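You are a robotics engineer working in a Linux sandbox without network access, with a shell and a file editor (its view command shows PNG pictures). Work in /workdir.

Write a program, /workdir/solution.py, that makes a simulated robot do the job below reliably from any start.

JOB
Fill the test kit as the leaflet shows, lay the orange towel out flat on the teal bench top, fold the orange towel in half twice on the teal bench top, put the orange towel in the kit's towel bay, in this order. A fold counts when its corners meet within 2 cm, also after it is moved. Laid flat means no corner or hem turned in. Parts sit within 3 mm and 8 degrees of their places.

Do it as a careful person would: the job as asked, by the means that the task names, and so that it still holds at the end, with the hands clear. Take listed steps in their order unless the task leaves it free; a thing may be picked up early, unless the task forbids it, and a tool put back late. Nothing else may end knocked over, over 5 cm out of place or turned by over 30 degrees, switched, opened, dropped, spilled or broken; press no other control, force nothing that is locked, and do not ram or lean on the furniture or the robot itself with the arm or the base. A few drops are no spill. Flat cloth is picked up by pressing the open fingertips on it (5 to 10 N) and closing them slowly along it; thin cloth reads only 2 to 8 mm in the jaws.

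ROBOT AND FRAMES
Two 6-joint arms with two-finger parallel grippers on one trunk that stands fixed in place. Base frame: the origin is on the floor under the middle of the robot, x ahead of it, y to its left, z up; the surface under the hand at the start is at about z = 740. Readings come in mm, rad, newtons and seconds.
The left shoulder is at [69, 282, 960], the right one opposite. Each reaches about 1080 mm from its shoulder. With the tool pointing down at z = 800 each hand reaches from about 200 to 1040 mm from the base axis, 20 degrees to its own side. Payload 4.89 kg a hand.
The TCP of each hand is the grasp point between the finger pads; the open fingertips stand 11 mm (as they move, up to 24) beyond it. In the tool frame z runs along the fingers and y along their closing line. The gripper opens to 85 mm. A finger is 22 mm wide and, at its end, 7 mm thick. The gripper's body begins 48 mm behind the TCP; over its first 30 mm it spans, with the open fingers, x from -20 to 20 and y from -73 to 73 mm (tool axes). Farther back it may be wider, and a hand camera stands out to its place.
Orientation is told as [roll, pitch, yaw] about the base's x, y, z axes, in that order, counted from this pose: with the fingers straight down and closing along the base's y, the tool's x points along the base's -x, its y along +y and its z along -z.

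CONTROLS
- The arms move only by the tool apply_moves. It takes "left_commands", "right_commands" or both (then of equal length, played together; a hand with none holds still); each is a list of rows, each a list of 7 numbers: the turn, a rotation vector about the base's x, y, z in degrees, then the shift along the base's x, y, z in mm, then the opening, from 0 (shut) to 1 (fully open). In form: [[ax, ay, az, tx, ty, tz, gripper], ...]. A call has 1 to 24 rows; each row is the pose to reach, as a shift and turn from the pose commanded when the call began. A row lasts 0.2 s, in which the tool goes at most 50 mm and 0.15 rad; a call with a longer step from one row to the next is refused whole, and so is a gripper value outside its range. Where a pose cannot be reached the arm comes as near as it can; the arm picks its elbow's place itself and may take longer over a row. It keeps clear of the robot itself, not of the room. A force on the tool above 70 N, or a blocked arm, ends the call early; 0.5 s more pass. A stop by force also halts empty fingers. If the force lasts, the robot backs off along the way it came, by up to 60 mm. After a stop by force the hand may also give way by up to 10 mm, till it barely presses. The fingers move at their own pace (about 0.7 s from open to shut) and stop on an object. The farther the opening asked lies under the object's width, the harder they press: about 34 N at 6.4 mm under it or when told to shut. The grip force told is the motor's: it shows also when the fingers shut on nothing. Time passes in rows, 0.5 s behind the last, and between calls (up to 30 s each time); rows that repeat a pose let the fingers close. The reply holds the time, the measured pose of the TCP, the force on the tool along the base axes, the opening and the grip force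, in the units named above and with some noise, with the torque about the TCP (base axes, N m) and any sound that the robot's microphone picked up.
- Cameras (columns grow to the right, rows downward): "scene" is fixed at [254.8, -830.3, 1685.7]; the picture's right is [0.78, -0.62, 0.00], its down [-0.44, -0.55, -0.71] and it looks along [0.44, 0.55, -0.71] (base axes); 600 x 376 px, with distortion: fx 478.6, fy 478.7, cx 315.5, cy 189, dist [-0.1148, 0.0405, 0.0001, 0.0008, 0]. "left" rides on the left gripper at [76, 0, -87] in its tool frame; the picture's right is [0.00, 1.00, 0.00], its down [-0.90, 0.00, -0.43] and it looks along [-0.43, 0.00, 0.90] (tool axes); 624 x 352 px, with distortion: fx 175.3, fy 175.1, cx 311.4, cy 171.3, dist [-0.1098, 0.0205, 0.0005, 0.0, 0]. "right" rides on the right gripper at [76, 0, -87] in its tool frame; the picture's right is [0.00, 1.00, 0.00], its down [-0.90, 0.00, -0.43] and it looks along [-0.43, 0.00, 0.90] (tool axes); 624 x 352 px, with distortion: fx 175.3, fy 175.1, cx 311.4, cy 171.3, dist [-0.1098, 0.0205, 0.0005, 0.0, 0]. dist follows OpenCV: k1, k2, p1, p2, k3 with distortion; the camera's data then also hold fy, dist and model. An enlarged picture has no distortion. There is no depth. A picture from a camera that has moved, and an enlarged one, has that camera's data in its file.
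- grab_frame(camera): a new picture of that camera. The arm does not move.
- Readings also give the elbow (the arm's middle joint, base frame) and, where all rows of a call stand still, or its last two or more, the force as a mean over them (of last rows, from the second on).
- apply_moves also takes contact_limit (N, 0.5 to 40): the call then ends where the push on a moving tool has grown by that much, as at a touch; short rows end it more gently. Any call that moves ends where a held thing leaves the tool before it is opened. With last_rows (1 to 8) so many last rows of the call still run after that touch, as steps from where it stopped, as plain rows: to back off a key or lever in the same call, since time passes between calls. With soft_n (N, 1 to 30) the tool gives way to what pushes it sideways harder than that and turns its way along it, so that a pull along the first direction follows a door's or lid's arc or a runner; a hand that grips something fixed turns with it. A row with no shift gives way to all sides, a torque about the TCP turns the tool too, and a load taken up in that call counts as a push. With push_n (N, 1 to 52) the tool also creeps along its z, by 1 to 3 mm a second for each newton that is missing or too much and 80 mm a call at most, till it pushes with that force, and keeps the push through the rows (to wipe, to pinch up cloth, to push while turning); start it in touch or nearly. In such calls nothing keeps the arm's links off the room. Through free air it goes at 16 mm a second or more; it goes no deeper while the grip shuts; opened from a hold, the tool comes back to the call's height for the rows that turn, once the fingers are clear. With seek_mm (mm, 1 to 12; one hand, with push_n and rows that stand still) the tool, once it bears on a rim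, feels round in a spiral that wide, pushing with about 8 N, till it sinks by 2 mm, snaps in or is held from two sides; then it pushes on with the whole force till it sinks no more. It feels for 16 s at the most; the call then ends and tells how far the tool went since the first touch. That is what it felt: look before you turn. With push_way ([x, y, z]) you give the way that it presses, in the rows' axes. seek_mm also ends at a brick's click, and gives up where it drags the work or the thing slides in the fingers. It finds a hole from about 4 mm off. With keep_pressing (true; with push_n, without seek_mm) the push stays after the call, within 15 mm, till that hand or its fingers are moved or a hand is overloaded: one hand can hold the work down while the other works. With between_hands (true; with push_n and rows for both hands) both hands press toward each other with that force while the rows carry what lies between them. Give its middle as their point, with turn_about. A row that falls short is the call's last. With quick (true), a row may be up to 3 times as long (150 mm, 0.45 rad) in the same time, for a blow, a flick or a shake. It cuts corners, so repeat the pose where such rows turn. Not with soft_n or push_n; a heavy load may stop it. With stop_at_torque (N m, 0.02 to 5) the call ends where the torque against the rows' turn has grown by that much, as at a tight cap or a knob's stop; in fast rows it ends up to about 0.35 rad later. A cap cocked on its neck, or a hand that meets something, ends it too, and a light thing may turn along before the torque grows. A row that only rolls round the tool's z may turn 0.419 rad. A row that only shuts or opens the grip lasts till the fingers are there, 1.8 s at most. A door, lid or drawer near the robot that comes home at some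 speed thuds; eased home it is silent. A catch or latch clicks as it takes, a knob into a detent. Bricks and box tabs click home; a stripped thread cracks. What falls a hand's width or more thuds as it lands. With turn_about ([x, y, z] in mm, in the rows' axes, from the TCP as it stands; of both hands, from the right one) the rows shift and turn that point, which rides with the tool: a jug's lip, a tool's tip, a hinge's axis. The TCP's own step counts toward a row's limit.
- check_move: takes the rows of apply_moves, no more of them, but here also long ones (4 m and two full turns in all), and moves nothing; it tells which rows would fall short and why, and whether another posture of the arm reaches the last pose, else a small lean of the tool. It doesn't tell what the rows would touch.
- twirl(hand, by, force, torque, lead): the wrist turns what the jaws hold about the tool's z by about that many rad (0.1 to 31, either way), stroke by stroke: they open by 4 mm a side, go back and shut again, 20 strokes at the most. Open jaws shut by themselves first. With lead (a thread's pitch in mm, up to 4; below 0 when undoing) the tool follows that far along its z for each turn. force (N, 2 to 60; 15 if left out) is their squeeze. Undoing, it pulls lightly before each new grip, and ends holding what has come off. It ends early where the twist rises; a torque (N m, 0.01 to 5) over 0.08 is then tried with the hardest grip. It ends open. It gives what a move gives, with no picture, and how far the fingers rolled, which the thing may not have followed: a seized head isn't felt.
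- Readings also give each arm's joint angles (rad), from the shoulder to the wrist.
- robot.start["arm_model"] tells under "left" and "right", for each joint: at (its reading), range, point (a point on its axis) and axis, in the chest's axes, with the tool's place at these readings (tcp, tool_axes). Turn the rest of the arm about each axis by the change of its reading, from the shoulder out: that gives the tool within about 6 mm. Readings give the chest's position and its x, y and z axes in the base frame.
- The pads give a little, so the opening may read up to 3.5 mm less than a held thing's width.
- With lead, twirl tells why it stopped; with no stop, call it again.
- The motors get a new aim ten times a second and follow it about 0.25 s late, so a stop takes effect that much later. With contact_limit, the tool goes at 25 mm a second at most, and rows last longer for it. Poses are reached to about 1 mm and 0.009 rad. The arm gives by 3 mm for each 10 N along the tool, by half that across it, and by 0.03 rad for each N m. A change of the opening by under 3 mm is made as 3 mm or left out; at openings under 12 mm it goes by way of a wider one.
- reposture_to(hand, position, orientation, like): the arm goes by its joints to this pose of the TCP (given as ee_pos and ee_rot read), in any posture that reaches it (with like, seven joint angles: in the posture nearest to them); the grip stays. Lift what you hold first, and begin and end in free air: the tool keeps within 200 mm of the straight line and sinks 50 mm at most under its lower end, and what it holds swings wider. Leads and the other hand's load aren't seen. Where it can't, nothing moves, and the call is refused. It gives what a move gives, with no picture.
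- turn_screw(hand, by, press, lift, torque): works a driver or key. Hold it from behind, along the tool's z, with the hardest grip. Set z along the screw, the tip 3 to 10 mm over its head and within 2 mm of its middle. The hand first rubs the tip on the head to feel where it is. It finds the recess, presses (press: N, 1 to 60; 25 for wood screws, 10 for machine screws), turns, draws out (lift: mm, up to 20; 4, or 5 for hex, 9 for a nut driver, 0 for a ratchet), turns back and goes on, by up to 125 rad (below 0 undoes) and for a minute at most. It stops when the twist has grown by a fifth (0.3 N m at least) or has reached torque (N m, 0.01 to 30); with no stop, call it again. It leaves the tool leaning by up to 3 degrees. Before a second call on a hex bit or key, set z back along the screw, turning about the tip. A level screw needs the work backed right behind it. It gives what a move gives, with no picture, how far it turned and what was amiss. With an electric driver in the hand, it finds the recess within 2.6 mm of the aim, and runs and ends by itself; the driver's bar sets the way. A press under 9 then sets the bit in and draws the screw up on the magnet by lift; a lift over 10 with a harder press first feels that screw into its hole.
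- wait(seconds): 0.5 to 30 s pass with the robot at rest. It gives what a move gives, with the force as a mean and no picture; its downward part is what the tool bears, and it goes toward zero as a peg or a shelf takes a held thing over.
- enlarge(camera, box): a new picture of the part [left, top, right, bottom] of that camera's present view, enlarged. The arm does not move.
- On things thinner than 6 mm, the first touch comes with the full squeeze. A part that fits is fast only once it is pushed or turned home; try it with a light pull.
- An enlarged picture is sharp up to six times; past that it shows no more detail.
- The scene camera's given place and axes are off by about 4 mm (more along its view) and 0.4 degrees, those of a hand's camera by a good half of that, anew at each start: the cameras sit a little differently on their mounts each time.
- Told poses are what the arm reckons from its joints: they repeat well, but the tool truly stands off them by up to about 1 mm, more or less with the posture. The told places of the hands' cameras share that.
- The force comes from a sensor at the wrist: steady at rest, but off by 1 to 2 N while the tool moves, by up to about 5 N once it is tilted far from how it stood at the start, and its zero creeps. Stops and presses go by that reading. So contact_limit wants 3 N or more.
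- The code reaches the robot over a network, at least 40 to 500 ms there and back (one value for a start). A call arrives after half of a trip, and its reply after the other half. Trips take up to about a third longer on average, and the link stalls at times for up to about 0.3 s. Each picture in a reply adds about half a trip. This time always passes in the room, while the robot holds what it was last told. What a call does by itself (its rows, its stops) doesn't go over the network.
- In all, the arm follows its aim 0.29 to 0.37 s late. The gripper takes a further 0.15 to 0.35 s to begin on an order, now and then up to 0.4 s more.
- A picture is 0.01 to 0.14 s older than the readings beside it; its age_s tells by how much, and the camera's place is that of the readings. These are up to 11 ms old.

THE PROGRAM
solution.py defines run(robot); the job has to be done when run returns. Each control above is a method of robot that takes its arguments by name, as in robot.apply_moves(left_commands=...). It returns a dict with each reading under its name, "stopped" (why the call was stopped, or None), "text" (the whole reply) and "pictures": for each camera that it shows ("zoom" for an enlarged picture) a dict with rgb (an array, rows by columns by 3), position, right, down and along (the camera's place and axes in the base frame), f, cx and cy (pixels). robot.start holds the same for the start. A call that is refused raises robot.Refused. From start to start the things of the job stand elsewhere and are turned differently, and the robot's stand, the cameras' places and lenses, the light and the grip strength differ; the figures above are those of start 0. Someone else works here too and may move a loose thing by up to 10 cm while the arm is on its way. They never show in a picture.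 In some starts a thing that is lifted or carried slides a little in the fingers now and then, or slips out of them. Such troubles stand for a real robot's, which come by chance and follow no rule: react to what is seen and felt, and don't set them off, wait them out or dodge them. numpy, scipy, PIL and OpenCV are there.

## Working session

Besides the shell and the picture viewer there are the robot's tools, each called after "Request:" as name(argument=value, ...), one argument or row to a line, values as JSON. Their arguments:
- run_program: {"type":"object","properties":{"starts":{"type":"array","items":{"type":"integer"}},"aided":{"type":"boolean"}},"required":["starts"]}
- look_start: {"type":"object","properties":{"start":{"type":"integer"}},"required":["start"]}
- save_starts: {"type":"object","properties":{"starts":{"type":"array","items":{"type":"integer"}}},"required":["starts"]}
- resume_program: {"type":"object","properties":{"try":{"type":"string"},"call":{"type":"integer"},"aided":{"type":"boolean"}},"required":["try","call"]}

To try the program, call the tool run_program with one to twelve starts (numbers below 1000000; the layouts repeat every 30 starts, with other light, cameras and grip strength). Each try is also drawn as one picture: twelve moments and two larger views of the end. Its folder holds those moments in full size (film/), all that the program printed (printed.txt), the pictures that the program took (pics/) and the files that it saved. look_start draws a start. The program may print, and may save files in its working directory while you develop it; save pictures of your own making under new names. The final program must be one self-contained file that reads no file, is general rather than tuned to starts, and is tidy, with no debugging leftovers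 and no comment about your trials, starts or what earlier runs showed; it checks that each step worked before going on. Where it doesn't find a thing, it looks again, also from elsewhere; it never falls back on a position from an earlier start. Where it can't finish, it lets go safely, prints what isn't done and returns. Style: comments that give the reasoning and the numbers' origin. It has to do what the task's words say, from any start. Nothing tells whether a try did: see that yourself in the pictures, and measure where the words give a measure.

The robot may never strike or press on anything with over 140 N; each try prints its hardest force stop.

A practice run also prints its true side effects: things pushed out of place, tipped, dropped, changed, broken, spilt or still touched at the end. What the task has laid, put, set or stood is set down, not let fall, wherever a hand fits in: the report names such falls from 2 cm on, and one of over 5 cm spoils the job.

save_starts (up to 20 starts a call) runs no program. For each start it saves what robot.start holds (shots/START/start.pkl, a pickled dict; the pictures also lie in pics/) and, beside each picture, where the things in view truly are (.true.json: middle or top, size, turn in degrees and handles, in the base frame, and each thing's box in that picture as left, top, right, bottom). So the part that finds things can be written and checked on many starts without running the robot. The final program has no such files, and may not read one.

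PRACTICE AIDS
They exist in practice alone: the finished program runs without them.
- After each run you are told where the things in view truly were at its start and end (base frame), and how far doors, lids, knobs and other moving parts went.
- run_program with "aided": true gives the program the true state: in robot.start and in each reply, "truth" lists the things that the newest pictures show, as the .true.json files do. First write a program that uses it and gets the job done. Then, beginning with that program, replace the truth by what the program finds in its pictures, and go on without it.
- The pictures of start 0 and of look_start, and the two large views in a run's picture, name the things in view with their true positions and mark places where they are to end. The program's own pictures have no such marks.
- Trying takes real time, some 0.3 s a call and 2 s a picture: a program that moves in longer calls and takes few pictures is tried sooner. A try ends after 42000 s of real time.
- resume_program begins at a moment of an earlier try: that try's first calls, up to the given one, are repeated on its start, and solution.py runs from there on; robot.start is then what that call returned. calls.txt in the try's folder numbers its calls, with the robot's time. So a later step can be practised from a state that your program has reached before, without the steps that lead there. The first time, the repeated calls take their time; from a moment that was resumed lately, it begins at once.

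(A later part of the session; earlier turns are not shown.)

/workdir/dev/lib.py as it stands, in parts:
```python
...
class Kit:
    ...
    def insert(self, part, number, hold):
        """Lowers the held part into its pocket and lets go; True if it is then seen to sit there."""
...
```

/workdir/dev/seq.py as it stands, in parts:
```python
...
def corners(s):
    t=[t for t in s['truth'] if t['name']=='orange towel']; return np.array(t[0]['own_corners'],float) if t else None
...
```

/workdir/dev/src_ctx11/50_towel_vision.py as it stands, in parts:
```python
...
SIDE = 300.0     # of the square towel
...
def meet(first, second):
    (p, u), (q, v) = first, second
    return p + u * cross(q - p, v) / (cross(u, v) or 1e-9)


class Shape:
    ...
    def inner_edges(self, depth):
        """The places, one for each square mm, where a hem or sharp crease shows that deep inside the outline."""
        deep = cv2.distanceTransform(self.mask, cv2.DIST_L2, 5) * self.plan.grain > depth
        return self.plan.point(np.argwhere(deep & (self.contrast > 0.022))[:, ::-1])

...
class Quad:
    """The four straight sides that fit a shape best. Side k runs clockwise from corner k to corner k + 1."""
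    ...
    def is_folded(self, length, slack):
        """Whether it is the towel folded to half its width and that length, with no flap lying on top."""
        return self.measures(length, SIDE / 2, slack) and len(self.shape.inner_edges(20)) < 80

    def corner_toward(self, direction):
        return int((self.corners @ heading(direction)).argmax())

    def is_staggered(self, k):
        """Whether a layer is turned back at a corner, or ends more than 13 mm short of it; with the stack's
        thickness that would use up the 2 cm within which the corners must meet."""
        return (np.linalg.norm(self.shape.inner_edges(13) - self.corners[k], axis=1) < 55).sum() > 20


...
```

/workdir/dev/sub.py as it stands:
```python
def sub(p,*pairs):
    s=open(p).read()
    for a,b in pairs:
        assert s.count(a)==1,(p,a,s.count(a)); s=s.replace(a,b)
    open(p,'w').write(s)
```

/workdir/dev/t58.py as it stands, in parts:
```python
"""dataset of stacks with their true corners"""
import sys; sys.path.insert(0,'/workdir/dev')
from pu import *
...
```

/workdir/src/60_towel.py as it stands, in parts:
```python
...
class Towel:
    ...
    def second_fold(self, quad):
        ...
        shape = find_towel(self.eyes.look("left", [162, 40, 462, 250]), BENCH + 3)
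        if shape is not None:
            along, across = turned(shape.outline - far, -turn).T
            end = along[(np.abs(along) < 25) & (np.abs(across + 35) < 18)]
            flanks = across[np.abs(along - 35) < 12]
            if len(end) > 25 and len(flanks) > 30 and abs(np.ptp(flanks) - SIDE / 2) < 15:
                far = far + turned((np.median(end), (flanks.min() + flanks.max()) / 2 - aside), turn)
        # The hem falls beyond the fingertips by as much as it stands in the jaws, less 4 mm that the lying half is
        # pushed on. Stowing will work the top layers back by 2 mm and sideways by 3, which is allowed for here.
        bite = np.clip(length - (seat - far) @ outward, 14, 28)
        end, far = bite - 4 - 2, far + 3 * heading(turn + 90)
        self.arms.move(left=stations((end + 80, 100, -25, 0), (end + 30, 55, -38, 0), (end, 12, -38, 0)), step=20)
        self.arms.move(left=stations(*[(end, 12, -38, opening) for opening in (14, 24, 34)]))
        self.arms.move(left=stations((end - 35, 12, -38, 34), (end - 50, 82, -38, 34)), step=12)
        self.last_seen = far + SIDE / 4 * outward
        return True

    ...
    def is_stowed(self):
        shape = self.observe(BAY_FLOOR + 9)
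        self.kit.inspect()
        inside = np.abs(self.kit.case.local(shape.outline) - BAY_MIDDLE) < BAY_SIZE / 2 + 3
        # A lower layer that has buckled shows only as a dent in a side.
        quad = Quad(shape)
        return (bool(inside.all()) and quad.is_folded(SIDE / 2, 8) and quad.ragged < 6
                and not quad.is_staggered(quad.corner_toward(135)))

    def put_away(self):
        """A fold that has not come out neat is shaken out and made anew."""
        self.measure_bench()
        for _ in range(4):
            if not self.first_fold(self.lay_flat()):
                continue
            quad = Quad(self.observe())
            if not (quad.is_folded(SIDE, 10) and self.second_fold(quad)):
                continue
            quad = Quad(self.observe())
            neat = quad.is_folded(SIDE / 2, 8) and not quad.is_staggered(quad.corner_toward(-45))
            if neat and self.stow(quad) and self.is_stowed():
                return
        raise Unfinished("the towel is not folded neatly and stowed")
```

View /workdir/out/a.png

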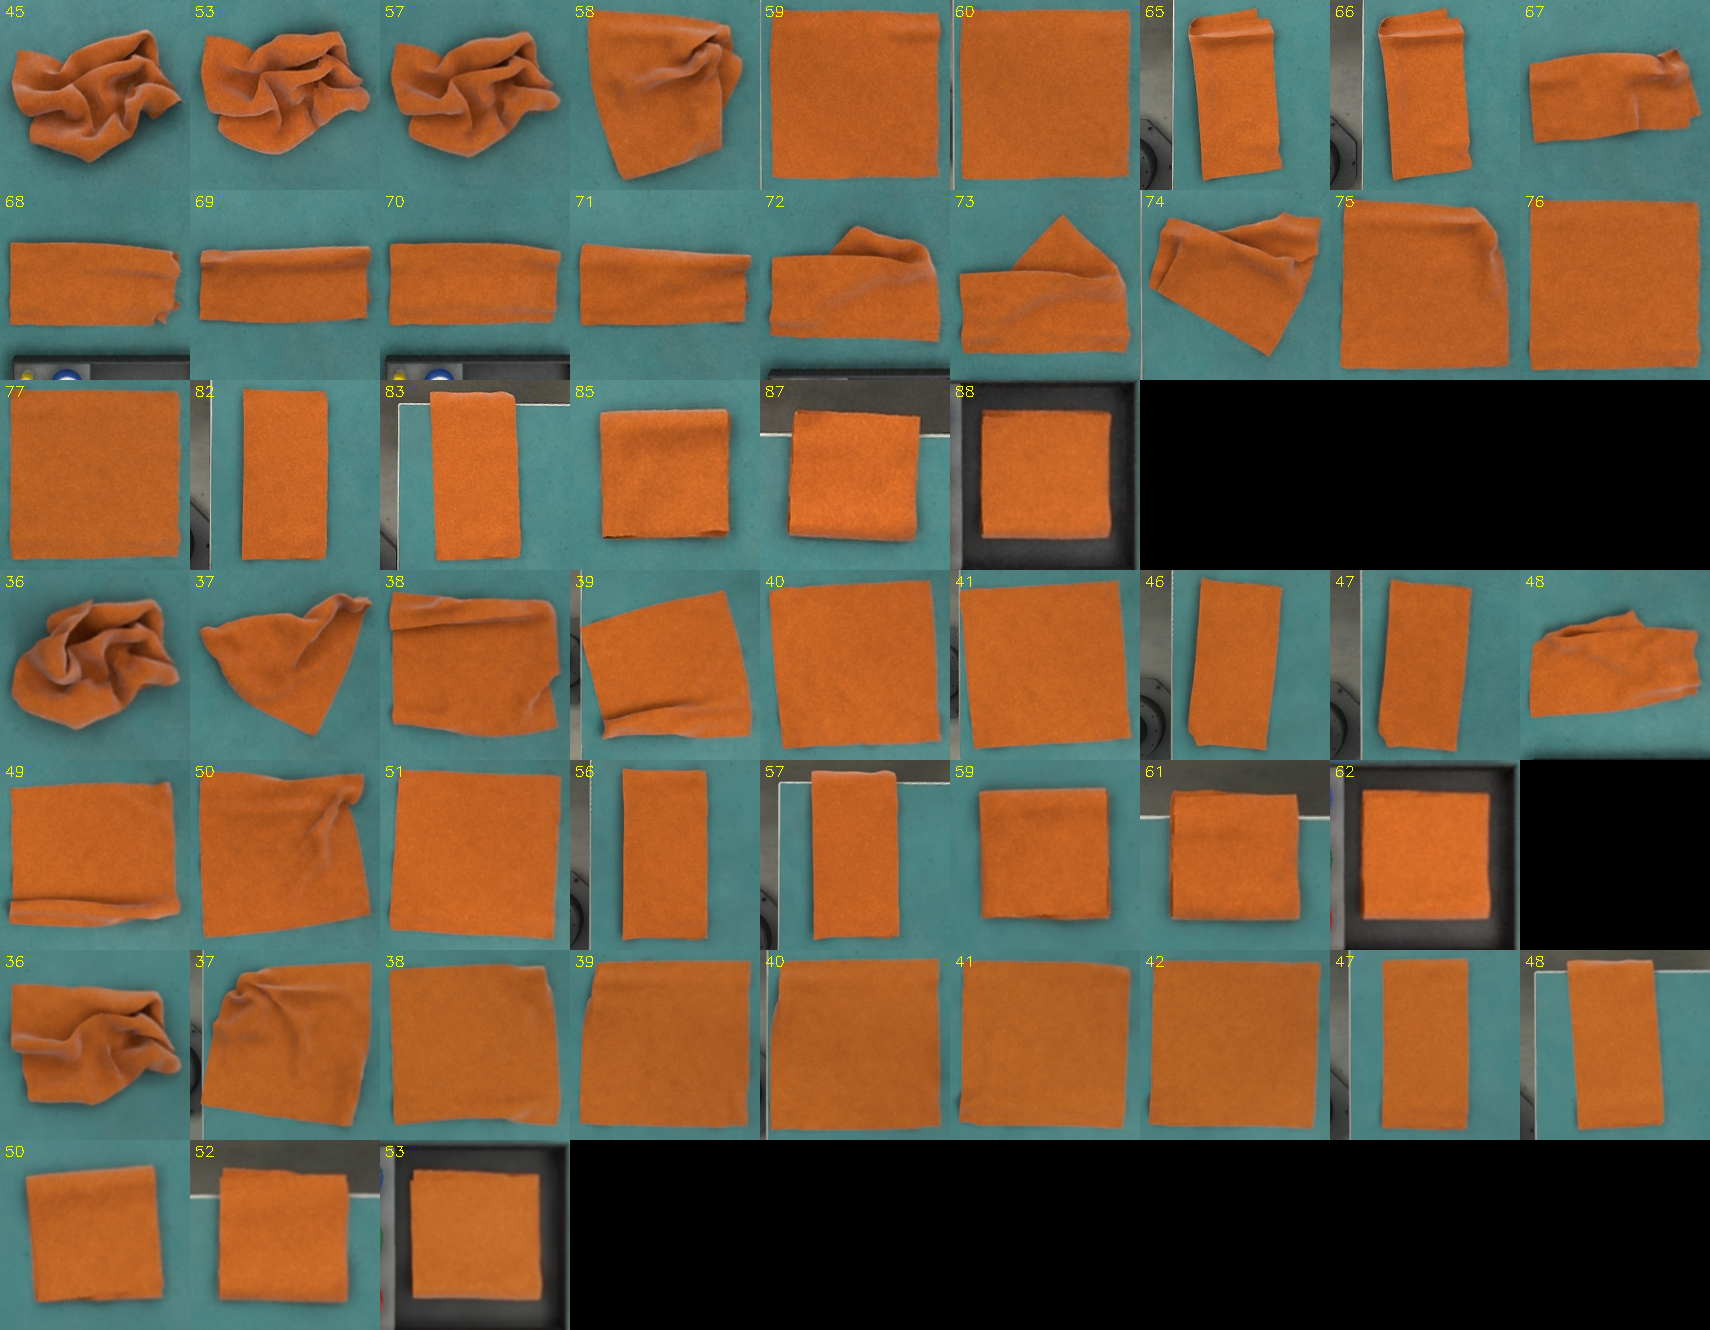

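```bash
cd /workdir; cp -r src dev/src_042; python3 - <<'EOF'
import sys; sys.path.insert(0,'/workdir/dev')
from sub import sub
sub('/workdir/src/50_towel_vision.py',
('''    def is_staggered(self, k):
        """Whether a layer is turned back at a corner, or ends more than 13 mm short of it; with the stack's
        thickness that would use up the 2 cm within which the corners must meet."""
        return (np.linalg.norm(self.shape.inner_edges(13) - self.corners[k], axis=1) < 55).sum() > 20
''','''    def is_staggered(self, k, depth):
        """Whether a layer is turned back at a corner, or ends more than that short of it."""
        return (np.linalg.norm(self.shape.inner_edges(depth) - self.corners[k], axis=1) < 55).sum() > 10
'''))
sub('/workdir/src/60_towel.py',
('''        # A lower layer that has buckled shows only as a dent in a side.
        quad = Quad(shape)
        return (bool(inside.all()) and quad.is_folded(SIDE / 2, 8) and quad.ragged < 6
                and not quad.is_staggered(quad.corner_toward(135)))
''','''        # A lower layer that has buckled shows only as a dent in a side. A layer that is 15 mm short would, with the
        # stack's thickness, use up the 2 cm within which the corners must meet.
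        quad = Quad(shape)
        return (bool(inside.all()) and quad.is_folded(SIDE / 2, 8) and quad.ragged < 6
                and not quad.is_staggered(quad.corner_toward(135), 15))
'''),
('not quad.is_staggered(quad.corner_toward(-45))','not quad.is_staggered(quad.corner_toward(-45), 18)'),
('''        # pushed on. Stowing will work the top layers back by 2 mm and sideways by 3, which is allowed for here.
''','''        # pushed on. Stowing will work the top layers back by 4 mm and sideways by 3, which is allowed for here.
'''),
('bite - 4 - 2,','bite - 4 - 4,'))
EOF
cat src/30_kit_vision.py
```

```text
# ---------------------------------------------------------------- the kit and its parts

# Heights were felt with the arm, sizes measured in calibrated pictures. The case's frame has its origin in
# the green pocket, with x toward the towel bay.
FOAM = BENCH + 24
POCKET_FLOOR = BENCH + 12
BAY_FLOOR = BENCH + 4
CASE_OUTLINE = ((-93, -108), (235, 108))
FOAM_OUTLINE = ((-88, -103), (39, 103))
BAY_MIDDLE, BAY_SIZE = np.array([135.0, 0.0]), np.array([190.0, 206.0])

# kind: height, outer radius, width where it is gripped
PARTS = {"red": (30, 26, 52), "green": (30, 26, 52), "blue": (30, 26, 52),
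         "large": (32, 16, 22.5), "medium": (32, 13.5, 18.9), "small": (32, 11, 15.1),
         "coupling": (36, 10, 19.5)}
GAUGES = ("red", "green", "blue")
ADAPTERS = ("large", "medium", "small")

# In the leaflet's order: kind, place in the case, radius of the pocket.
POCKETS = [("red", (0, -68), 26.6), ("green", (0, 0), 26.6), ("blue", (0, 68), 26.6),
           ("large", (-65, -82), 16.7), ("medium", (-65, -15), 14.2), ("small", (-65, 52), 11.75),
           ("coupling", (-65, -48), 9.75), ("coupling", (-65, 18), 9.75), ("coupling", (-65, 84), 9.75)]

DIAL_RADIUS, DIAL_HEIGHT = 21.7, 29.0
NEEDLE_ANGLE = 135.0     # of the resting needle when the dial reads upright from the front of the case
HEXAGON_ANGLE = 90.0     # the leaflet shows the adapters' corners pointing along the row


def within(local, outline, margin=0.0):
    return ((local > np.array(outline[0]) - margin) & (local < np.array(outline[1]) + margin)).all(-1)


class Case:
    def __init__(self, origin, yaw):
        self.origin, self.yaw = np.asarray(origin, float), float(yaw)

    def point(self, local):
        return self.origin + turned(local, self.yaw)

    def local(self, point):
        return turned(point - self.origin, -self.yaw)

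    def covers(self, point, margin=0.0):
        return bool(within(self.local(point), CASE_OUTLINE, margin))

    def floor(self, point):
        """The height that a thing dropped there comes to rest on."""
        return FOAM if within(self.local(point), FOAM_OUTLINE) else BAY_FLOOR if self.covers(point) else BENCH

    def walls(self):
        """The rim and the foam's step, as rows of (x, y, radius)."""
        (x0, y0), (x1, y1) = CASE_OUTLINE
        points = [(x, y) for x in np.arange(x0, x1, 8) for y in (y0, y1)]
        points += [(x, y) for x in (x0, FOAM_OUTLINE[1][0], x1) for y in np.arange(y0, y1, 8)]
        return at(self.point(points), 3.0)


def find_case(view, empty):
    """Matches the case's drawing (pale foam, dark walls and empty pockets, bench all round) to a view from high up."""
    plan = Plan(view, view.place[:2] - (380, 620), view.place[:2] + (480, 620), FOAM, 3.0)
    # This greenness is 54 on the bench, 15 in glare, and about zero on grey under any cast of the light.
    teal = np.clip((plan.rgb @ np.float32([-1, 2, -1]) - 4) / 14, 0, 1)
    # The foam reads 85 (shaded) to 140, the walls under 60.
    foam = np.clip((whiteness(plan.rgb) - 60) / 35, 0, 1) * (1 - teal)
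    teal[~plan.seen] = 0.5
    offsets = np.stack(np.meshgrid(np.arange(-60, 100), np.arange(-80, 80)), -1) * plan.grain

    def contrast(field, plus, minus):
        kernel = (plus / plus.sum() - minus / minus.sum()).astype(np.float32)
        return cv2.filter2D(field, -1, kernel, anchor=(60, 80), borderType=cv2.BORDER_REPLICATE)

    def match(yaw):
        local = turned(offsets, -yaw)
        holes = np.array([np.linalg.norm(local - place, axis=-1) < radius for _, place, radius in POCKETS])
        block = within(local, FOAM_OUTLINE)
        walls = within(local, FOAM_OUTLINE, 7) & ~block
        box = within(local, CASE_OUTLINE)
        score = (contrast(foam, block & ~holes.any(0), holes[empty].any(0) | walls)
                 + contrast(teal, within(local, CASE_OUTLINE, 24) & ~box, box))
        _, best, _, cell = cv2.minMaxLoc(score)
        return best, yaw, cell

    rough = max(match(yaw) for yaw in range(-28, 29, 7))[1]
    score, yaw, cell = max(match(rough + change) for change in (-3, -1.5, 0, 1.5, 3))
    # A perfect match would score 2; the case scores 1.1 to 1.8, anything else in the room under 0.8.
    return Case(plan.point(cell), yaw) if score > 0.95 else None


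def pocket_rims(view, case, numbers, span):
    field = whiteness(view.rgb)
    return [(n, rim_pixels(view, field, case.point(POCKETS[n][1]), POCKETS[n][2], FOAM, span)) for n in numbers]


def rim_errors(view, case, rims):
    errors = [np.linalg.norm(view.on_plane(pixels, FOAM) - case.point(POCKETS[n][1]), axis=1) - POCKETS[n][2]
              for n, pixels in rims]
    # Blur makes all dark holes look smaller alike.
    pooled = np.concatenate(errors)
    shrink = np.clip(pooled, -1.5, 1.0).mean() if len(pooled) else 0.0
    return [e - shrink for e in errors]


def refine_case(view, case, empty, spans=(6, 2.5)):
    """Fits the case to the rims of its empty pockets; also gives the share of each rim that agrees."""
    for span in spans:
        rims = pocket_rims(view, case, empty, span)
        before = case.yaw

        def errors(q):
            # With one pocket left the yaw is not observable, so it is held lightly where it was.
            return np.concatenate(rim_errors(view, Case(q[:2], q[2]), rims) + [[0.3 * (q[2] - before)]])

        q = np.array([*case.origin, case.yaw])
        for scale in (span / 3, 0.4):
            q = least_squares(errors, q, loss="cauchy", f_scale=scale).x
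        case = Case(q[:2], q[2])
    return case, {n: np.sum(np.abs(e) < 0.8) / 48 for n, e in zip(empty, rim_errors(view, case, rims))}


def fit_mount(views, case):
    """The camera's mount error that makes all views of the empty pockets agree, and the case's place.

    The pockets leave only 0.75 mm a side while the mount is off by several mm. Views from opposite wrist
    angles separate the mount's shift from the case's place, and the pockets' spacing fixes the height.
    """
    everything = range(len(POCKETS))
    rims = [pocket_rims(view, refine_case(view, case, everything, (7, 3))[0], everything, 2.0) for view in views]
    spread = np.array([3, 3, 3, 0.005, 0.005, 0.005])

    def errors(q):
        found = [0.3 * q[:6]]
        for view, seen in zip(views, rims):
            view.remount(q[:6] * spread)
            # A far view has coarser pixels and counts for less.
            found += [e * 200 / (view.place[2] - FOAM) for e in rim_errors(view, Case(q[6:8], q[8]), seen)]
        return np.concatenate(found)

    fit = least_squares(errors, [0] * 6 + [*case.origin, case.yaw], loss="soft_l1", f_scale=0.4)
    errors(fit.x)
    return fit.x[:6] * spread, Case(fit.x[6:8], fit.x[8]), float(np.median(np.abs(fit.fun)))


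class Part:
    """A part resting at the height base. Upright (tilt 0), turn is its needle's or hexagon's angle, if known;
    lying (tilt 90), turn is the direction of its top end. Tilt 180 is upside down; None is on or against something."""

    def __init__(self, kind, place, base=BENCH, turn=None, tilt=0):
        self.kind, self.place, self.base, self.turn, self.tilt = kind, np.asarray(place, float), base, turn, tilt
        self.height, self.radius, self.width = PARTS[kind]


def alike(kind):
    """The kinds that are told from this one for sure only from close by."""
    return ADAPTERS if kind in ADAPTERS else (kind,)


def paint(view, plan, kind):
    """Where the plan shows that kind's colour."""
    if kind in GAUGES:
        return coloured(plan.rgb, kind)
    return coloured(plan.rgb, "brass or yellow" if view.glares else "brass" if kind in ADAPTERS else "yellow")


def silhouette(view, plan, solids):
    """What convex solids, each given by rings of points, hide of the plan."""
    mask = np.zeros(plan.seen.shape, np.uint8)
    for solid in solids:
        cells = plan.cell(view.on_plane(view.pixels(np.vstack(solid)), plan.z))
        cv2.fillConvexPoly(mask, cv2.convexHull(np.round(cells * 16).astype(np.int32)), 1, shift=4)
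    return mask


def adapter_outline(view, part, turn, plan):
    """An adapter is a hexagon 12 mm high under a slightly tapering stub."""
    hexagon = part.place + turned(circle(part.radius, 6), turn)
    stub = [at(part.place + circle(part.width / 2 + grow, 20), part.base + z) for grow, z in ((0.3, 12), (-0.5, 32))]
    return silhouette(view, plan, [[at(hexagon, part.base), at(hexagon, part.base + 12)], stub])


def unexplained(view, plan, seated):
    """The plan without the parts that sit in their pockets."""
    solids = [[at(p.place + circle(p.radius + 3, 20), FOAM),
               at(p.place + circle(p.width / 2 + 3, 20), p.base + p.height)] for p in seated]
    return plan.seen & (1 - silhouette(view, plan, solids))


def filled(mask):
    return ndimage.binary_fill_holes(mask).astype(np.uint8)


def cloth_in(plan):
    """Where the plan shows the towel; the orange tints on brass and on the red gauge are narrower than 10 mm."""
    return cv2.morphologyEx(coloured(plan.rgb, "orange") & plan.seen, cv2.MORPH_OPEN, plan.disc(10))


def cloth_beside(view, place):
    """The towel round a place, at the height of the fingertips, as rows of (x, y, radius)."""
    plan = Plan(view, place - 60, place + 60, BENCH + 15, 2.0)
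    return at(plan.point(np.argwhere(cloth_in(plan))[:, ::-1]), 0.0).tolist()


def spot_parts(view, low, high, case, seated=()):
    """The parts in a stretch of the view, each to within a few mm, and each taken for upright."""
    plan = Plan(view, low, high, BENCH + 30, 1.0)
    free = unexplained(view, plan, seated)
    teal, orange = (warmth(plan.rgb) < -15).astype(np.uint8), coloured(plan.rgb, "orange")
    parts = []

    def rested(kind, spot, height):
        base = case.floor(spot)
        return Part(kind, view.on_plane(view.pixels(at(spot, plan.z)), base + height), base)

    def patches(mask, narrowest, least, most, ring):
        mask = filled(cv2.morphologyEx(mask & free, cv2.MORPH_CLOSE, plan.disc(3)))
        _, _, stats, centres = cv2.connectedComponentsWithStats(
            cv2.morphologyEx(mask, cv2.MORPH_OPEN, plan.disc(narrowest)))
        for spot, area in zip(plan.point(centres[1:]), stats[1:, cv2.CC_STAT_AREA]):
            # The leaflet's drawings and the towel's highlights have the same colours, but no bench round them.
            bench, cloth = (plan.sample(field, spot + circle(ring)).mean() for field in (teal, orange))
            if least < area < most and (case.covers(spot) or bench > 0.25 and cloth < (0.2 if view.glares else 0.6)):
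                yield spot, area

    white = ((whiteness(plan.rgb) > min(165, 0.88 * view.white)) & free).astype(np.float32)
    distance = np.linalg.norm(np.mgrid[-27:28, -27:28], axis=0)
    face, rim = distance < 19, (distance > 23) & (distance < 26)
    dial = cv2.filter2D(white, -1, (face / face.sum() - rim / rim.sum()).astype(np.float32))
    for _ in range(8):
        _, score, _, cell = cv2.minMaxLoc(dial)
        if score < 0.45:
            break
        cv2.circle(dial, cell, 40, 0, -1)
        spot = plan.point(cell)
        tint = [np.median(plan.sample(plan.rgb[..., c].astype(float), spot + circle(24.5))) for c in range(3)]
        # The leaflet's paper is as white as a dial but goes on beyond the rim; so, in glare, does the foam.
        plain = view.glares if case.covers(spot) else plan.sample(white, spot + circle(31)).mean() > 0.15
        if np.ptp(tint) > 18 and max(tint) - np.median(tint) > 10 and not plain:
            parts.append(rested(GAUGES[int(np.argmax(tint))], spot, 30))
    # A fallen gauge shows no dial, only 2200 mm2 of its colour; the floor of its empty pocket shows 1600.
    for kind, place, _ in POCKETS[:len(GAUGES)]:
        if all(p.kind != kind for p in parts):
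            parts += [rested(kind, spot, 30) for spot, area in patches(paint(view, plan, kind), 17, 800, 4200, 52)
                      if np.linalg.norm(spot - case.point(place)) > 16 or area > 1950]

    # In glare only a cap's flank keeps its colour.
    caps = patches(paint(view, plan, "coupling"), 5 if view.glares else 9, 130, 1700, 26)
    parts += [rested("coupling", spot, 28) for spot, _ in caps]
    for spot, area in patches(paint(view, plan, "small"), 9, 130, 1700, 26):
        # Blur thins the mask by about a tenth of its area.
        parts.append(min((rested(kind, spot, 13) for kind in ADAPTERS),
                         key=lambda p: abs(0.9 * adapter_outline(view, p, 0, plan).sum() - area)))
    return parts


def shows_part(view, part):
    """Whether there is such a part's top where it should be, and not its underside."""
    top = part.base + part.height
    if part.kind in GAUGES:
        paleness = whiteness(view.rgb) - np.maximum(0.7 * view.rgb.max(-1), 90)
        found = view.sample(paleness, at(part.place + circle(10), top)) > 0
    else:
        found = view.sample(warmth(view.rgb), at(part.place + circle(0.38 * part.width), top)) > 12
    return found.mean() > 0.35


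def top_view(part, offsets):
    """Which offsets from the part's middle show its colour from straight above, and which show pale metal or dial."""
    if part.tilt != 90:
        distance = np.linalg.norm(offsets, axis=-1)
        eye = 0 if part.tilt or part.kind == "coupling" else DIAL_RADIUS if part.kind in GAUGES else part.width / 4
        return (distance >= eye) & (distance < part.radius * (0.91 if part.kind in ADAPTERS else 1)), distance < eye
    along, across = np.moveaxis(turned(offsets, -part.turn), -1, 0)
    body = (np.abs(along) < part.height / 2) & (np.abs(across) < np.where(along < -4, part.radius, part.width / 2))
    steel = body & (along < 0) & (part.kind == "coupling")
    return body & ~steel, steel


def examine_part(view, rough, seated):
    """How a part near the given one stands or lies, in a view from straight above; None if there is none."""
    plan = Plan(view, rough.place - 64, rough.place + 64, rough.base + max(rough.radius, 15), 0.8)
    free = unexplained(view, plan, seated)
    level = whiteness(plan.rgb)
    pale = (np.ptp(plan.rgb, axis=-1) < 0.25 * plan.rgb.max(-1)) & (level > np.median(level) + 22) & free
    offsets = np.stack(np.meshgrid(*[np.arange(-46, 47) * plan.grain] * 2), -1)
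    near = cv2.circle(np.zeros_like(free), tuple(plan.cell(rough.place).astype(int).tolist()), 34, 1, -1)
    best, found = 0.55, None
    for kind in alike(rough.kind):
        fields = (paint(view, plan, kind) & free).astype(np.float32), pale.astype(np.float32)
        poses = [(None, 0)] + [(turn, 90) for turn in range(-180, 180, 6)]
        # A coupling on its head hides its colour, and in glare it would pass for an adapter on its head.
        poses += [(None, 180)] * (kind in GAUGES or kind in ADAPTERS and not view.glares)
        for turn, tilt in poses:
            part = Part(kind, rough.place, rough.base, turn, tilt)
            colour, metal = top_view(part, offsets)
            body = (colour | metal).astype(np.uint8)
            fringe = cv2.dilate(body, plan.disc(7)) - body
            # The share of the body that has the right colours, less the share of its fringe that has them too.
            kernels = colour / body.sum() - fringe / fringe.sum(), metal / body.sum() - 0.5 * fringe / fringe.sum()
            score = sum(cv2.filter2D(field, -1, kernel.astype(np.float32)) for field, kernel in zip(fields, kernels))
            _, score, _, cell = cv2.minMaxLoc(score, near)
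            if score > best:
                best, found, part.place = score, part, plan.point(cell)
    if found is None:
        patch = cv2.morphologyEx(filled(paint(view, plan, rough.kind) & free), cv2.MORPH_OPEN, plan.disc(9))
        for contour in cv2.findContours(patch, cv2.RETR_EXTERNAL, cv2.CHAIN_APPROX_SIMPLE)[0]:
            cell, radius = cv2.minEnclosingCircle(contour)
            if np.linalg.norm(plan.point(cell) - rough.place) < 30 and 0.6 < radius * plan.grain / rough.radius < 2.4:
                found = Part(rough.kind, plan.point(cell), rough.base, tilt=None)
    return found


def needle_angle(view, place, z):
    redness = view.rgb[..., 0] - view.rgb[..., 1:].mean(-1)
    spokes = at(place + circle(1.0, 180)[:, None] * np.arange(4, 15)[:, None], z)
    tint = ndimage.gaussian_filter1d(view.sample(redness, spokes).mean(1), 1.5, mode="wrap")
    return 2.0 * tint.argmax() if tint.max() - np.median(tint) > 5 else None


def hexagon_angle(view, part):
    """Refines an adapter's turn to where the edges of its six flats are sharpest."""
    field, away = warmth(view.rgb), part.place - view.place[:2]
    strip = np.stack(np.meshgrid(0.866 * part.radius + np.arange(-2.5, 2.6, 0.25),
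                                 0.42 * part.radius * np.linspace(-1, 1, 13)), -1)

    def sharpness(normal):
        # Against the bench, the far flats show their top edge and the near ones their foot.
        z = part.base + (12 if heading(normal) @ away > 0 else 0)
        profile = view.sample(field, at(part.place + turned(strip, normal), z)).mean(0)
        return max((profile[:-3] - profile[3:]).max(), 0) ** 2

    return max(part.turn + np.arange(-12, 13), key=lambda turn: sum(sharpness(turn + 30 + 60 * k) for k in range(6)))


def measure_part(view, rough):
    """A part's exact place, size and turn from a close view; None unless it stands there upright."""
    top = rough.base + rough.height
    if rough.kind in GAUGES:
        z = rough.base + DIAL_HEIGHT
        place, share = fit_circle(view, -whiteness(view.rgb), rough.place, DIAL_RADIUS, z, (4, 2))
        part = Part(rough.kind, place, rough.base, needle_angle(view, place, z))
        return part if share > 0.6 and shows_part(view, part) else None
    if rough.kind == "coupling":
        # Only on the side away from the camera does the cap's top edge stand against the background.
        away = unit(rough.place - view.place[:2])
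        place, share = fit_circle(view, -warmth(view.rgb), rough.place, 9.4, top, (6, 2.5),
                                  keep=lambda offsets: offsets @ away > -1)
        part = Part("coupling", place, rough.base)
        return part if share > 0.6 and shows_part(view, part) else None

    plan = Plan(view, rough.place - 40, rough.place + 40, top, 0.4)
    brass = (warmth(plan.rgb) > (8 if view.glares else 22)).astype(np.uint8)
    brass = cv2.morphologyEx(brass, cv2.MORPH_OPEN, plan.disc(1.2))
    count, _, stats, centres = cv2.connectedComponentsWithStats(filled(brass) - brass)
    bores = [(plan.point(centres[n]), np.sqrt(stats[n, cv2.CC_STAT_AREA] / np.pi) * plan.grain)
             for n in range(1, count)]
    bores = [(place, radius) for place, radius in bores if 2 < radius < 7 and np.linalg.norm(place - rough.place) < 12]
    if not bores:
        return None
    place = min(bores, key=lambda bore: np.linalg.norm(bore[0] - rough.place))[0]
    # Other warm things beside it would spoil the match, so only the largest outline's surroundings count,
    # and not where the towel hides them.
    counts = cv2.dilate(adapter_outline(view, Part("large", place, rough.base), 0, plan), plan.disc(7))
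    counts &= 1 - cv2.dilate(cloth_in(plan), plan.disc(4))
    brass = filled(brass) & counts

    def overlap(kind, turn):
        outline = adapter_outline(view, Part(kind, place, rough.base), turn, plan) & counts
        return (outline & brass).sum() / (outline | brass).sum(), kind, turn

    share, kind, turn = max(overlap(kind, turn) for kind in ADAPTERS for turn in range(0, 60, 5))
    part = Part(kind, place, rough.base, turn)
    part.turn = hexagon_angle(view, part)
    return part if share > 0.75 else None
```

```bash
cd /workdir; cat src/40_kit.py
```

```text
# ---------------------------------------------------------------- filling the kit

OVERLAP = 13.0     # parts are held by this much of their top, so the fingers stay above the case's rim
CAMERA_ARM = 76.0  # the camera rides this far behind the TCP
# Places to search from. From the first the camera takes in most of what the right hand can reach.
LOOKOUTS = [(540, -250, 1130), (450, -420, 1130), (650, -330, 1180), (540, -50, 1130)]


def finger_room(place, yaw, opening, obstacles):
    """Least gap between the two fingers (22 mm wide, 7 thick) and the obstacles, given as rows of (x, y, radius)."""
    obstacles = np.reshape(obstacles, (-1, 3))
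    along, across = np.abs(turned(obstacles[:, :2] - place, -yaw)).T
    gaps = np.hypot(np.maximum(along - 11, 0), np.maximum(np.abs(across - opening / 2 - 3.5) - 3.5, 0))
    return (gaps - obstacles[:, 2]).min(initial=99.0)


class Kit:
    """The right hand fills the case, pocket by pocket."""

    def __init__(self, arms, eyes):
        self.arms, self.eyes = arms, eyes
        self.case = None
        self.loose = []     # parts seen on the bench
        self.misses = []    # those that, seen from close by, were not what the present pocket takes
        self.cloth = []     # the towel round the part last approached
        self.empty = list(range(len(POCKETS)))

    def go(self, *goals, **settings):
        return self.arms.move(right=list(goals), **settings)

    def look(self, box):
        return self.eyes.look("right", box)

    def rise_to(self, position, opening=FULL_OPENING):
        """Up first where the hand is low, so that it never sweeps over the parts or into the leaflet."""
        position = np.array(position, float)
        while spare_reach("right", position) < 10:
            position -= (8, 8, 0)
        self.go((self.arms.above("right", 880), None, None), (position, facing(), opening))

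    def belonging(self, number):
        kind, place, _ = POCKETS[number]
        return Part(kind, self.case.point(place), POCKET_FLOOR)

    def seated(self):
        return [self.belonging(n) for n in range(len(POCKETS)) if n not in self.empty]

    # ------------------------------------------------------------ finding things

    def locate_case(self, opening=FULL_OPENING):
        overhead = [at(self.case.point((CAMERA_ARM + 10, 0)), 1000)] if self.case else []
        for lookout in overhead + LOOKOUTS:
            self.rise_to(lookout, opening)
            view = self.look(WIDE)
            case = find_case(view, self.empty)
            if case is None:
                continue
            self.case = refine_case(view, case, self.empty)[0] if len(self.empty) > 2 else case
            if len(self.empty) <= 2:
                # Too few rims are left to go by, so the outer dials stand in for them.
                red, blue = (measure_part(view, self.belonging(n)) for n in (0, 2))
                if red and blue:
                    self.case = Case((red.place + blue.place) / 2, angle_of(blue.place - red.place) - 90)
            return view
        raise Unfinished("the kit's case is not to be seen")

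    def calibrate(self):
        for _ in range(3):
            views = [self.locate_case()]
            middle = at(self.case.point((-28, 0)), FOAM + 110)
            self.go((middle, facing(-60), None))
            for yaw in (-90, 90):
                self.go((None, facing(yaw), None))
                views.append(self.look([152, 50, 472, 230]))
            mount, case, error = fit_mount(views, self.case)
            # The views disagree when the case was moved between them.
            if error < 0.35 and np.abs(mount[:3]).max() < 9:
                self.eyes.mount["right"], self.case = mount, case
                return
        raise Unfinished("the views of the case do not agree")

    def on_bench(self, view, low, high):
        return [p for p in spot_parts(view, low, high, self.case, self.seated())
                if p.base == BENCH and spare_reach("right", at(p.place, BENCH + 105)) > -10]

    def candidates(self, kind):
        return [p for p in self.loose if p.kind in alike(kind)
                and not any(p.kind in alike(q.kind) and np.linalg.norm(p.place - q.place) < 15 for q in self.misses)]

    def survey(self, kind):
        """Lists the loose parts, looking from several places until one of that kind shows."""
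        for again in (False, True):
            if again:
                self.clear_case()
                self.misses = []
            for offset in ((150, 290), (230, 180), (120, 460), (150, 0), (40, 290)):
                self.rise_to(at(self.case.origin + offset, 1130))
                view = self.look([142, 0, 482, 202] if offset == (150, 290) else WIDE)
                self.loose = self.on_bench(view, view.place[:2] - (220, 480), view.place[:2] + (320, 480))
                if self.candidates(kind):
                    return
        raise Unfinished(f"no {kind} part is to be seen on the bench")

    def approach(self, kind):
        """Hovers over a loose part of that kind and measures it there, since it may have been moved.
        None if what is there is something else, or had to be stood up first."""
        if not self.candidates(kind):
            self.survey(kind)
        rough = min(self.candidates(kind), key=lambda p: (p.kind != kind, np.linalg.norm(p.place - self.case.origin)))
        self.go((self.arms.above("right", BENCH + 100), None, None),
                (at(rough.place, BENCH + 105), facing(np.clip(self.arms.yaw("right"), -50, 50)), rough.width + 12))
        view = self.look(CLOSE)
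        near = self.on_bench(view, rough.place - 130, rough.place + 130)
        found = min((p for p in near if p.kind in alike(kind)), key=lambda p: np.linalg.norm(p.place - rough.place),
                    default=None)
        if found is None:
            self.loose, self.misses = [], self.misses + [rough]
            return None
        self.loose.remove(rough)
        self.loose += [p for p in near if all(np.linalg.norm(p.place - q.place) > 15 for q in self.loose)]
        if np.linalg.norm(found.place - rough.place) > 25:
            return None
        self.loose = [p for p in self.loose if np.linalg.norm(p.place - found.place) > 12]
        self.cloth = cloth_beside(view, found.place)
        self.misses.append(found)
        part = measure_part(view, found) or self.stand_up(found)
        if part is None:
            return None
        self.loose.append(part)
        if part.kind != kind:
            return None
        self.misses.pop()
        return part

    # ------------------------------------------------------------ taking and placing

    def obstacles(self, part, walls=True):
        others = [(*p.place, p.radius) for p in self.loose + self.seated() if np.linalg.norm(p.place - part.place) > 12]
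        return others + self.cloth + (self.case.walls().tolist() if walls else [])

    def choose_yaws(self, part, number):
        """Wrist angles for taking the part and for setting it in, such that it ends turned as the leaflet shows."""
        obstacles, seated = self.obstacles(part), [(*p.place, p.width / 2) for p in self.seated()]
        pocket = self.belonging(number).place
        yaws = np.arange(-120, 121, 2.0)
        taking = np.array([min(finger_room(part.place, y, part.width + 12, obstacles), 8) for y in yaws])
        setting = np.array([min(finger_room(pocket, y, part.width + 7, seated), 5) for y in yaws])
        # Room for the fingers comes first, then the part's turn, then the least turning of the wrist. Beside
        # the leaflet, the gripper's wide side and the camera are kept from pointing at it.
        far = part.place[0] - self.case.origin[0] > 220
        cost = (np.abs(yaws - self.arms.yaw("right")) + 2 * far * np.maximum(np.abs(yaws) - 50, 0) - 150 * taking)
        cost = cost[:, None] - 150 * setting + np.abs(yaws - yaws[:, None]) + 0.3 * np.abs(yaws)
        if part.turn is not None:
            goal, period = (NEEDLE_ANGLE, 360) if part.kind in GAUGES else (HEXAGON_ANGLE, 60)
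            miss = np.abs(wrapped(part.turn + yaws - yaws[:, None] - goal - self.case.yaw, period))
            cost = cost + np.minimum(100 * np.maximum(miss - 1, 0), 900)
        take, put = np.unravel_index(cost.argmin(), cost.shape)
        return yaws[take], yaws[put]

    def take(self, part, yaw):
        """Grips the part and returns the TCP's height over its foot, or None if it was not gripped."""
        hold = part.height - OVERLAP + tip_length(part.width)
        over = at(part.place, part.base + hold + OVERLAP + 9)
        legs = [(None, facing(yaw), None)] if abs(yaw - self.arms.yaw("right")) > 20 else []
        if np.linalg.norm(self.arms.position("right")[:2] - part.place) > 30:
            legs.append((at(part.place, part.base + 105), facing(yaw), None))
        self.go(*legs, (over, facing(yaw), part.width + 12))
        blocked = self.go((at(part.place, part.base + hold), None, None), options={"contact_limit": 5})
        if not blocked:
            self.arms.grip(right=0)
            if abs(self.arms.width("right") - part.width) < 2.5:
                return hold
        self.release(part.width + 14, part.base + 105)
        return None

    def holding(self, width):
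        return self.arms.width("right") > width - 4

    def aim_at_pocket(self, part, number, yaw, hold):
        """Carries the part to the case and measures the pocket's place there; False if the part is lost."""
        # The seated parts stand up to 48 mm over the bench, and a part may slide down a little in the fingers.
        height = BENCH + 56 + hold
        for _ in range(3):
            # Stopping short of the pocket keeps the part out of the camera's line to it.
            post = self.belonging(number).place + heading(yaw) * (POCKETS[number][2] + part.radius + 12)
            self.go((self.arms.above("right", height), None, None), (at(post, height), facing(yaw), None), step=36)
            if not self.holding(part.width):
                return False
            view = self.look([187, 50, 437, 236])
            case, shares = refine_case(view, self.case, self.empty)
            if shares[number] > 0.6:
                self.case = case
                return True
            self.locate_case(opening=None)
        # Something covers the pocket; the hand has to be free to clear it.
        if self.holding(part.width):
            self.set_aside(part.width, self.clear_spot(opening=None)[0], 0.0, hold)
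        return False

    def insert(self, part, number, hold):
        """Lowers the held part into its pocket and lets go; True if it is then seen to sit there."""
        def proud():
            return self.arms.position("right")[2] - hold - POCKET_FLOOR

        pocket = self.belonging(number).place
        self.go((at(pocket, self.arms.aim["right"][0][2]), None, None), (at(pocket, FOAM + hold + 9), None, None))
        if self.holding(part.width):
            # The arm stops up to a millimetre off its aim, more than the pocket allows; the way down makes up for it.
            miss = (self.arms.aim["right"][0] - self.arms.position("right"))[:2]
            stopped = self.go((at(pocket + miss, POCKET_FLOOR + hold - 3), None, None), step=4,
                              options={"contact_limit": 4})
            # Mostly the part has only grazed the wall. Feeling round drags the light case, so it comes last.
            for options, enough in (({"push_n": 6}, 3), ({"push_n": 6, "seek_mm": 4}, 8)):
                if stopped and proud() > enough and self.holding(part.width):
                    self.go(*[(None, None, None)] * 4, options=options)
        place = self.arms.position("right")[:2]
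        self.release(part.width + 7, POCKET_FLOOR + 100)
        # The camera looks at a slant, so a part left on the foam shows its top 6 mm off its place.
        seen = measure_part(self.look(CLOSE), Part(part.kind, place, POCKET_FLOOR))
        return seen is not None and np.linalg.norm(seen.place - place) < 3.5

    def release(self, opening, height):
        self.arms.grip(right=min(opening, FULL_OPENING))
        self.go((self.arms.above("right", height), None, None))

    # ------------------------------------------------------------ parts that have fallen

    def clear_spot(self, opening=FULL_OPENING):
        """A place and a heading with bare bench all along it, where the tool can lean over both ways."""
        self.rise_to(at(self.case.origin + (110, 270), 1100), opening)
        plan = Plan(self.look(WIDE), self.case.origin + (-140, 0), self.case.origin + (280, 600), BENCH, 3.0)
        bare = ndimage.distance_transform_edt(coloured(plan.rgb, "teal") & plan.seen) * plan.grain

        def merit(spot, way):
            line = spot + np.arange(-150, 131, 10)[:, None] * heading(way)
            reach = min(spare_reach("right", at(spot, BENCH + 90), tilted(way, lean) @ TOOL_DOWN) for lean in (50, -40))
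            return (min(plan.sample(bare, line).min(), 40) + min(plan.sample(bare, spot[None])[0], 55)
                    + min(reach - 20, 0) - 0.02 * np.linalg.norm(spot - self.case.origin - (50, 280)))

        spots = [self.case.origin + (x, y) for x in range(-20, 170, 15) for y in range(190, 400, 15)]
        return max(((spot, way) for spot in spots for way in (90, 60, 115, -90, -60, -115)), key=lambda c: merit(*c))

    def examine(self, rough):
        """How the part stands or lies, and the view that shows it. From straight above nothing beside it
        hides it, and its place does not depend on the height that it has come to rest at."""
        for _ in range(2):
            self.go((self.arms.above("right", BENCH + 110), None, None),
                    (at(rough.place + CAMERA_ARM * heading(-90), BENCH + 130), facing(-90), 40))
            view = self.look(MIDDLE)
            part = examine_part(view, rough, self.seated())
            if part is None:
                return None, view
            part.base = self.case.floor(part.place)
            if np.linalg.norm(part.place - rough.place) < 15:
                break
            rough = part
        if part.tilt != 0 or part.base != BENCH:
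            self.loose = self.on_bench(view, part.place - 110, part.place + 110)
        return part, view

    def set_aside(self, width, spot, yaw, height):
        """Sets what is held down on the bench, which it touches when the TCP is about that high over it."""
        self.go((self.arms.above("right", BENCH + height + 65), None, None),
                (at(spot, BENCH + height + 65), facing(yaw), None), step=30)
        if self.holding(width):
            self.go((at(spot, BENCH + height + 26), None, None))
            self.go((at(spot, BENCH + height - 24), None, None), step=4, options={"contact_limit": 3})
        self.release(width + 12, BENCH + 110)

    def feel_top(self, part):
        """The height of the part's top, felt with the shut fingers; None if they meet nothing."""
        self.go((at(part.place, BENCH + 125), None, 0))
        lowest = at(part.place, part.base + 10 + tip_length(0))
        touched = self.go((lowest, None, None), step=5, options={"contact_limit": 3})
        top = self.arms.position("right")[2] - tip_length(0)
        self.go((self.arms.above("right", BENCH + 125), None, None))
        return top if touched else None

    def fetch(self, part, spot, way, failed):
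        """Takes a part from above, as it lies, to the spot, with its top end toward way. False if it was not
        gripped; failed gathers the wrist angles at which that happened."""
        # The fingertips go down to this level, and the part then hangs about so far under them.
        level, hang, across = part.base + 4, 4, 2 * part.radius
        if part.tilt is None:
            top = self.feel_top(part)
            if top is None:
                return False
            level, hang, across = max(top - OVERLAP, level), 27, np.hypot(across, part.height)
        grips = [(yaw, across, 0) for yaw in range(-90, 91, 10)]
        if part.tilt == 90:
            grips = [(wrapped(part.turn + 90 * k), part.height if k % 2 else across, k % 2) for k in range(4)]
        # The walls stand only 4 mm over the foam.
        obstacles = self.obstacles(part, walls=level < FOAM + 4)

        def merit(yaw, width, by_its_ends):
            return (min(finger_room(part.place, yaw, width + 11, obstacles), 4) - 3 * by_its_ends - abs(yaw) / 200
                    - 9 * sum(abs(wrapped(yaw - other, 180)) < 25 for other in failed))

        yaw, width, _ = max((grip for grip in grips if abs(grip[0]) <= 125), key=lambda grip: merit(*grip))
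        low = level + tip_length(width)
        self.go((at(part.place, BENCH + 125), facing(yaw), width + 11),
                (at(part.place, low + max(2 * part.radius, part.height) + 5), None, None))
        self.go((at(part.place, low), None, None), step=5, options={"contact_limit": 4})
        self.arms.grip(right=0)
        if not self.holding(min(part.width, part.height)):
            self.release(width + 11, BENCH + 110)
            failed.append(yaw)
            return False
        if part.tilt == 90:
            yaw = np.clip(wrapped(yaw + way - part.turn, 180 if part.kind in GAUGES else 360), -125, 125)
        self.set_aside(self.arms.width("right"), spot, yaw, hang + tip_length(width))
        return True

    def quarter_turn(self, part, way):
        """Grips the part with the tool leaning 50 degrees toward way and sets it down leaning 40 degrees back,
        so that the end that pointed toward way ends on top. The camera is on the low side at the lesser lean."""
        def pose(point, height, lean, opening=None):
            axes = tilted(way, lean) @ facing(way)
            return at(point, BENCH + height) + axes[:, 2] * (depth - tip_length(part.width)), axes, opening

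        # At that lean a pad's corner stands 9 mm lower than its middle. Small parts are taken 21 mm from their foot.
        depth, ahead = (8, 0) if part.kind in GAUGES else (0, 21 - part.height / 2)
        before, after = max(0.87 * part.radius, 10), part.height / 2 + ahead
        if part.kind in GAUGES or part.tilt == 180:
            before, after = (part.radius, part.height / 2)[::1 if part.tilt == 90 else -1]
        point, opening = part.place + ahead * heading(way) * (part.tilt == 90), 2 * part.radius + 12
        self.go((self.arms.above("right", BENCH + 120), facing(way), None), pose(point, 90, 50, opening),
                pose(point, before + 30, 50))
        self.go(pose(point, before, 50), step=5, options={"contact_limit": 4})
        self.arms.grip(right=0)
        if self.holding(part.width):
            # Turning about the grip, the part's foot sweeps down by up to 30 mm.
            self.go(pose(point, 48, 50), pose(point, 48, -40), pose(point, after + 12, -40), step=25)
            self.go(pose(point, after - 8, -40), step=3, options={"contact_limit": 3})
        self.arms.grip(right=opening)
        self.go((self.arms.above("right", BENCH + 115), None, None), step=25)
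        self.go((at(point, BENCH + 130), facing(way), None))

    def stand_up(self, part):
        """Makes a part that has toppled, or is astray in the case, stand upright on the bench.
        If it stands so already, returns it as measured from above."""
        spot, failed = None, []
        for _ in range(8):
            part, view = self.examine(part)
            if part is None or part.tilt == 0 and part.base == BENCH:
                break
            if spot is None:
                spot, way = self.clear_spot()
            # Which face of a gauge on its rim is the dial does not show; going on the same way brings it up in time.
            askew = wrapped(part.turn - way, 180 if part.kind in GAUGES else 360) if part.tilt == 90 else 0
            if part.tilt and np.linalg.norm(part.place - spot) < 30 and abs(askew) < 12:
                self.quarter_turn(part, way + askew)
            elif self.fetch(part, spot, way, failed):
                part, failed = Part(part.kind, spot), []
        if part is not None and spot is None:
            return measure_part(view, part)
        self.loose = []
        if part is not None:
            self.misses = []
        return None

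    def inspect(self):
        """Looks at the case anew and checks the pockets that should be full."""
        view = self.locate_case()
        self.empty = [n for n in range(len(POCKETS)) if n in self.empty or not shows_part(view, self.belonging(n))]
        return view

    def clear_case(self):
        """Takes out whatever lies loose in the case."""
        for _ in range(3):
            view = self.inspect()
            strays = [p for p in spot_parts(view, self.case.origin - 150, self.case.origin + (280, 150), self.case,
                                            self.seated()) if p.base != BENCH]
            if not strays:
                return
            self.stand_up(strays[0])

    def fill(self):
        self.calibrate()
        for _ in range(4 * len(POCKETS)):
            number = self.empty[0]
            part = self.approach(POCKETS[number][0])
            if part is None:
                continue
            take_yaw, put_yaw = self.choose_yaws(part, number)
            hold = self.take(part, take_yaw)
            if hold is None:
                self.stand_up(part)
                continue
            self.loose.remove(part)
            seated = self.aim_at_pocket(part, number, put_yaw, hold) and self.insert(part, number, hold)
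            if seated:
                self.empty.remove(number)
                self.misses = []
            if not seated or not self.empty:
                self.clear_case()
                self.loose = []
            if not self.empty:
                return
        raise Unfinished("the kit is not full")
```

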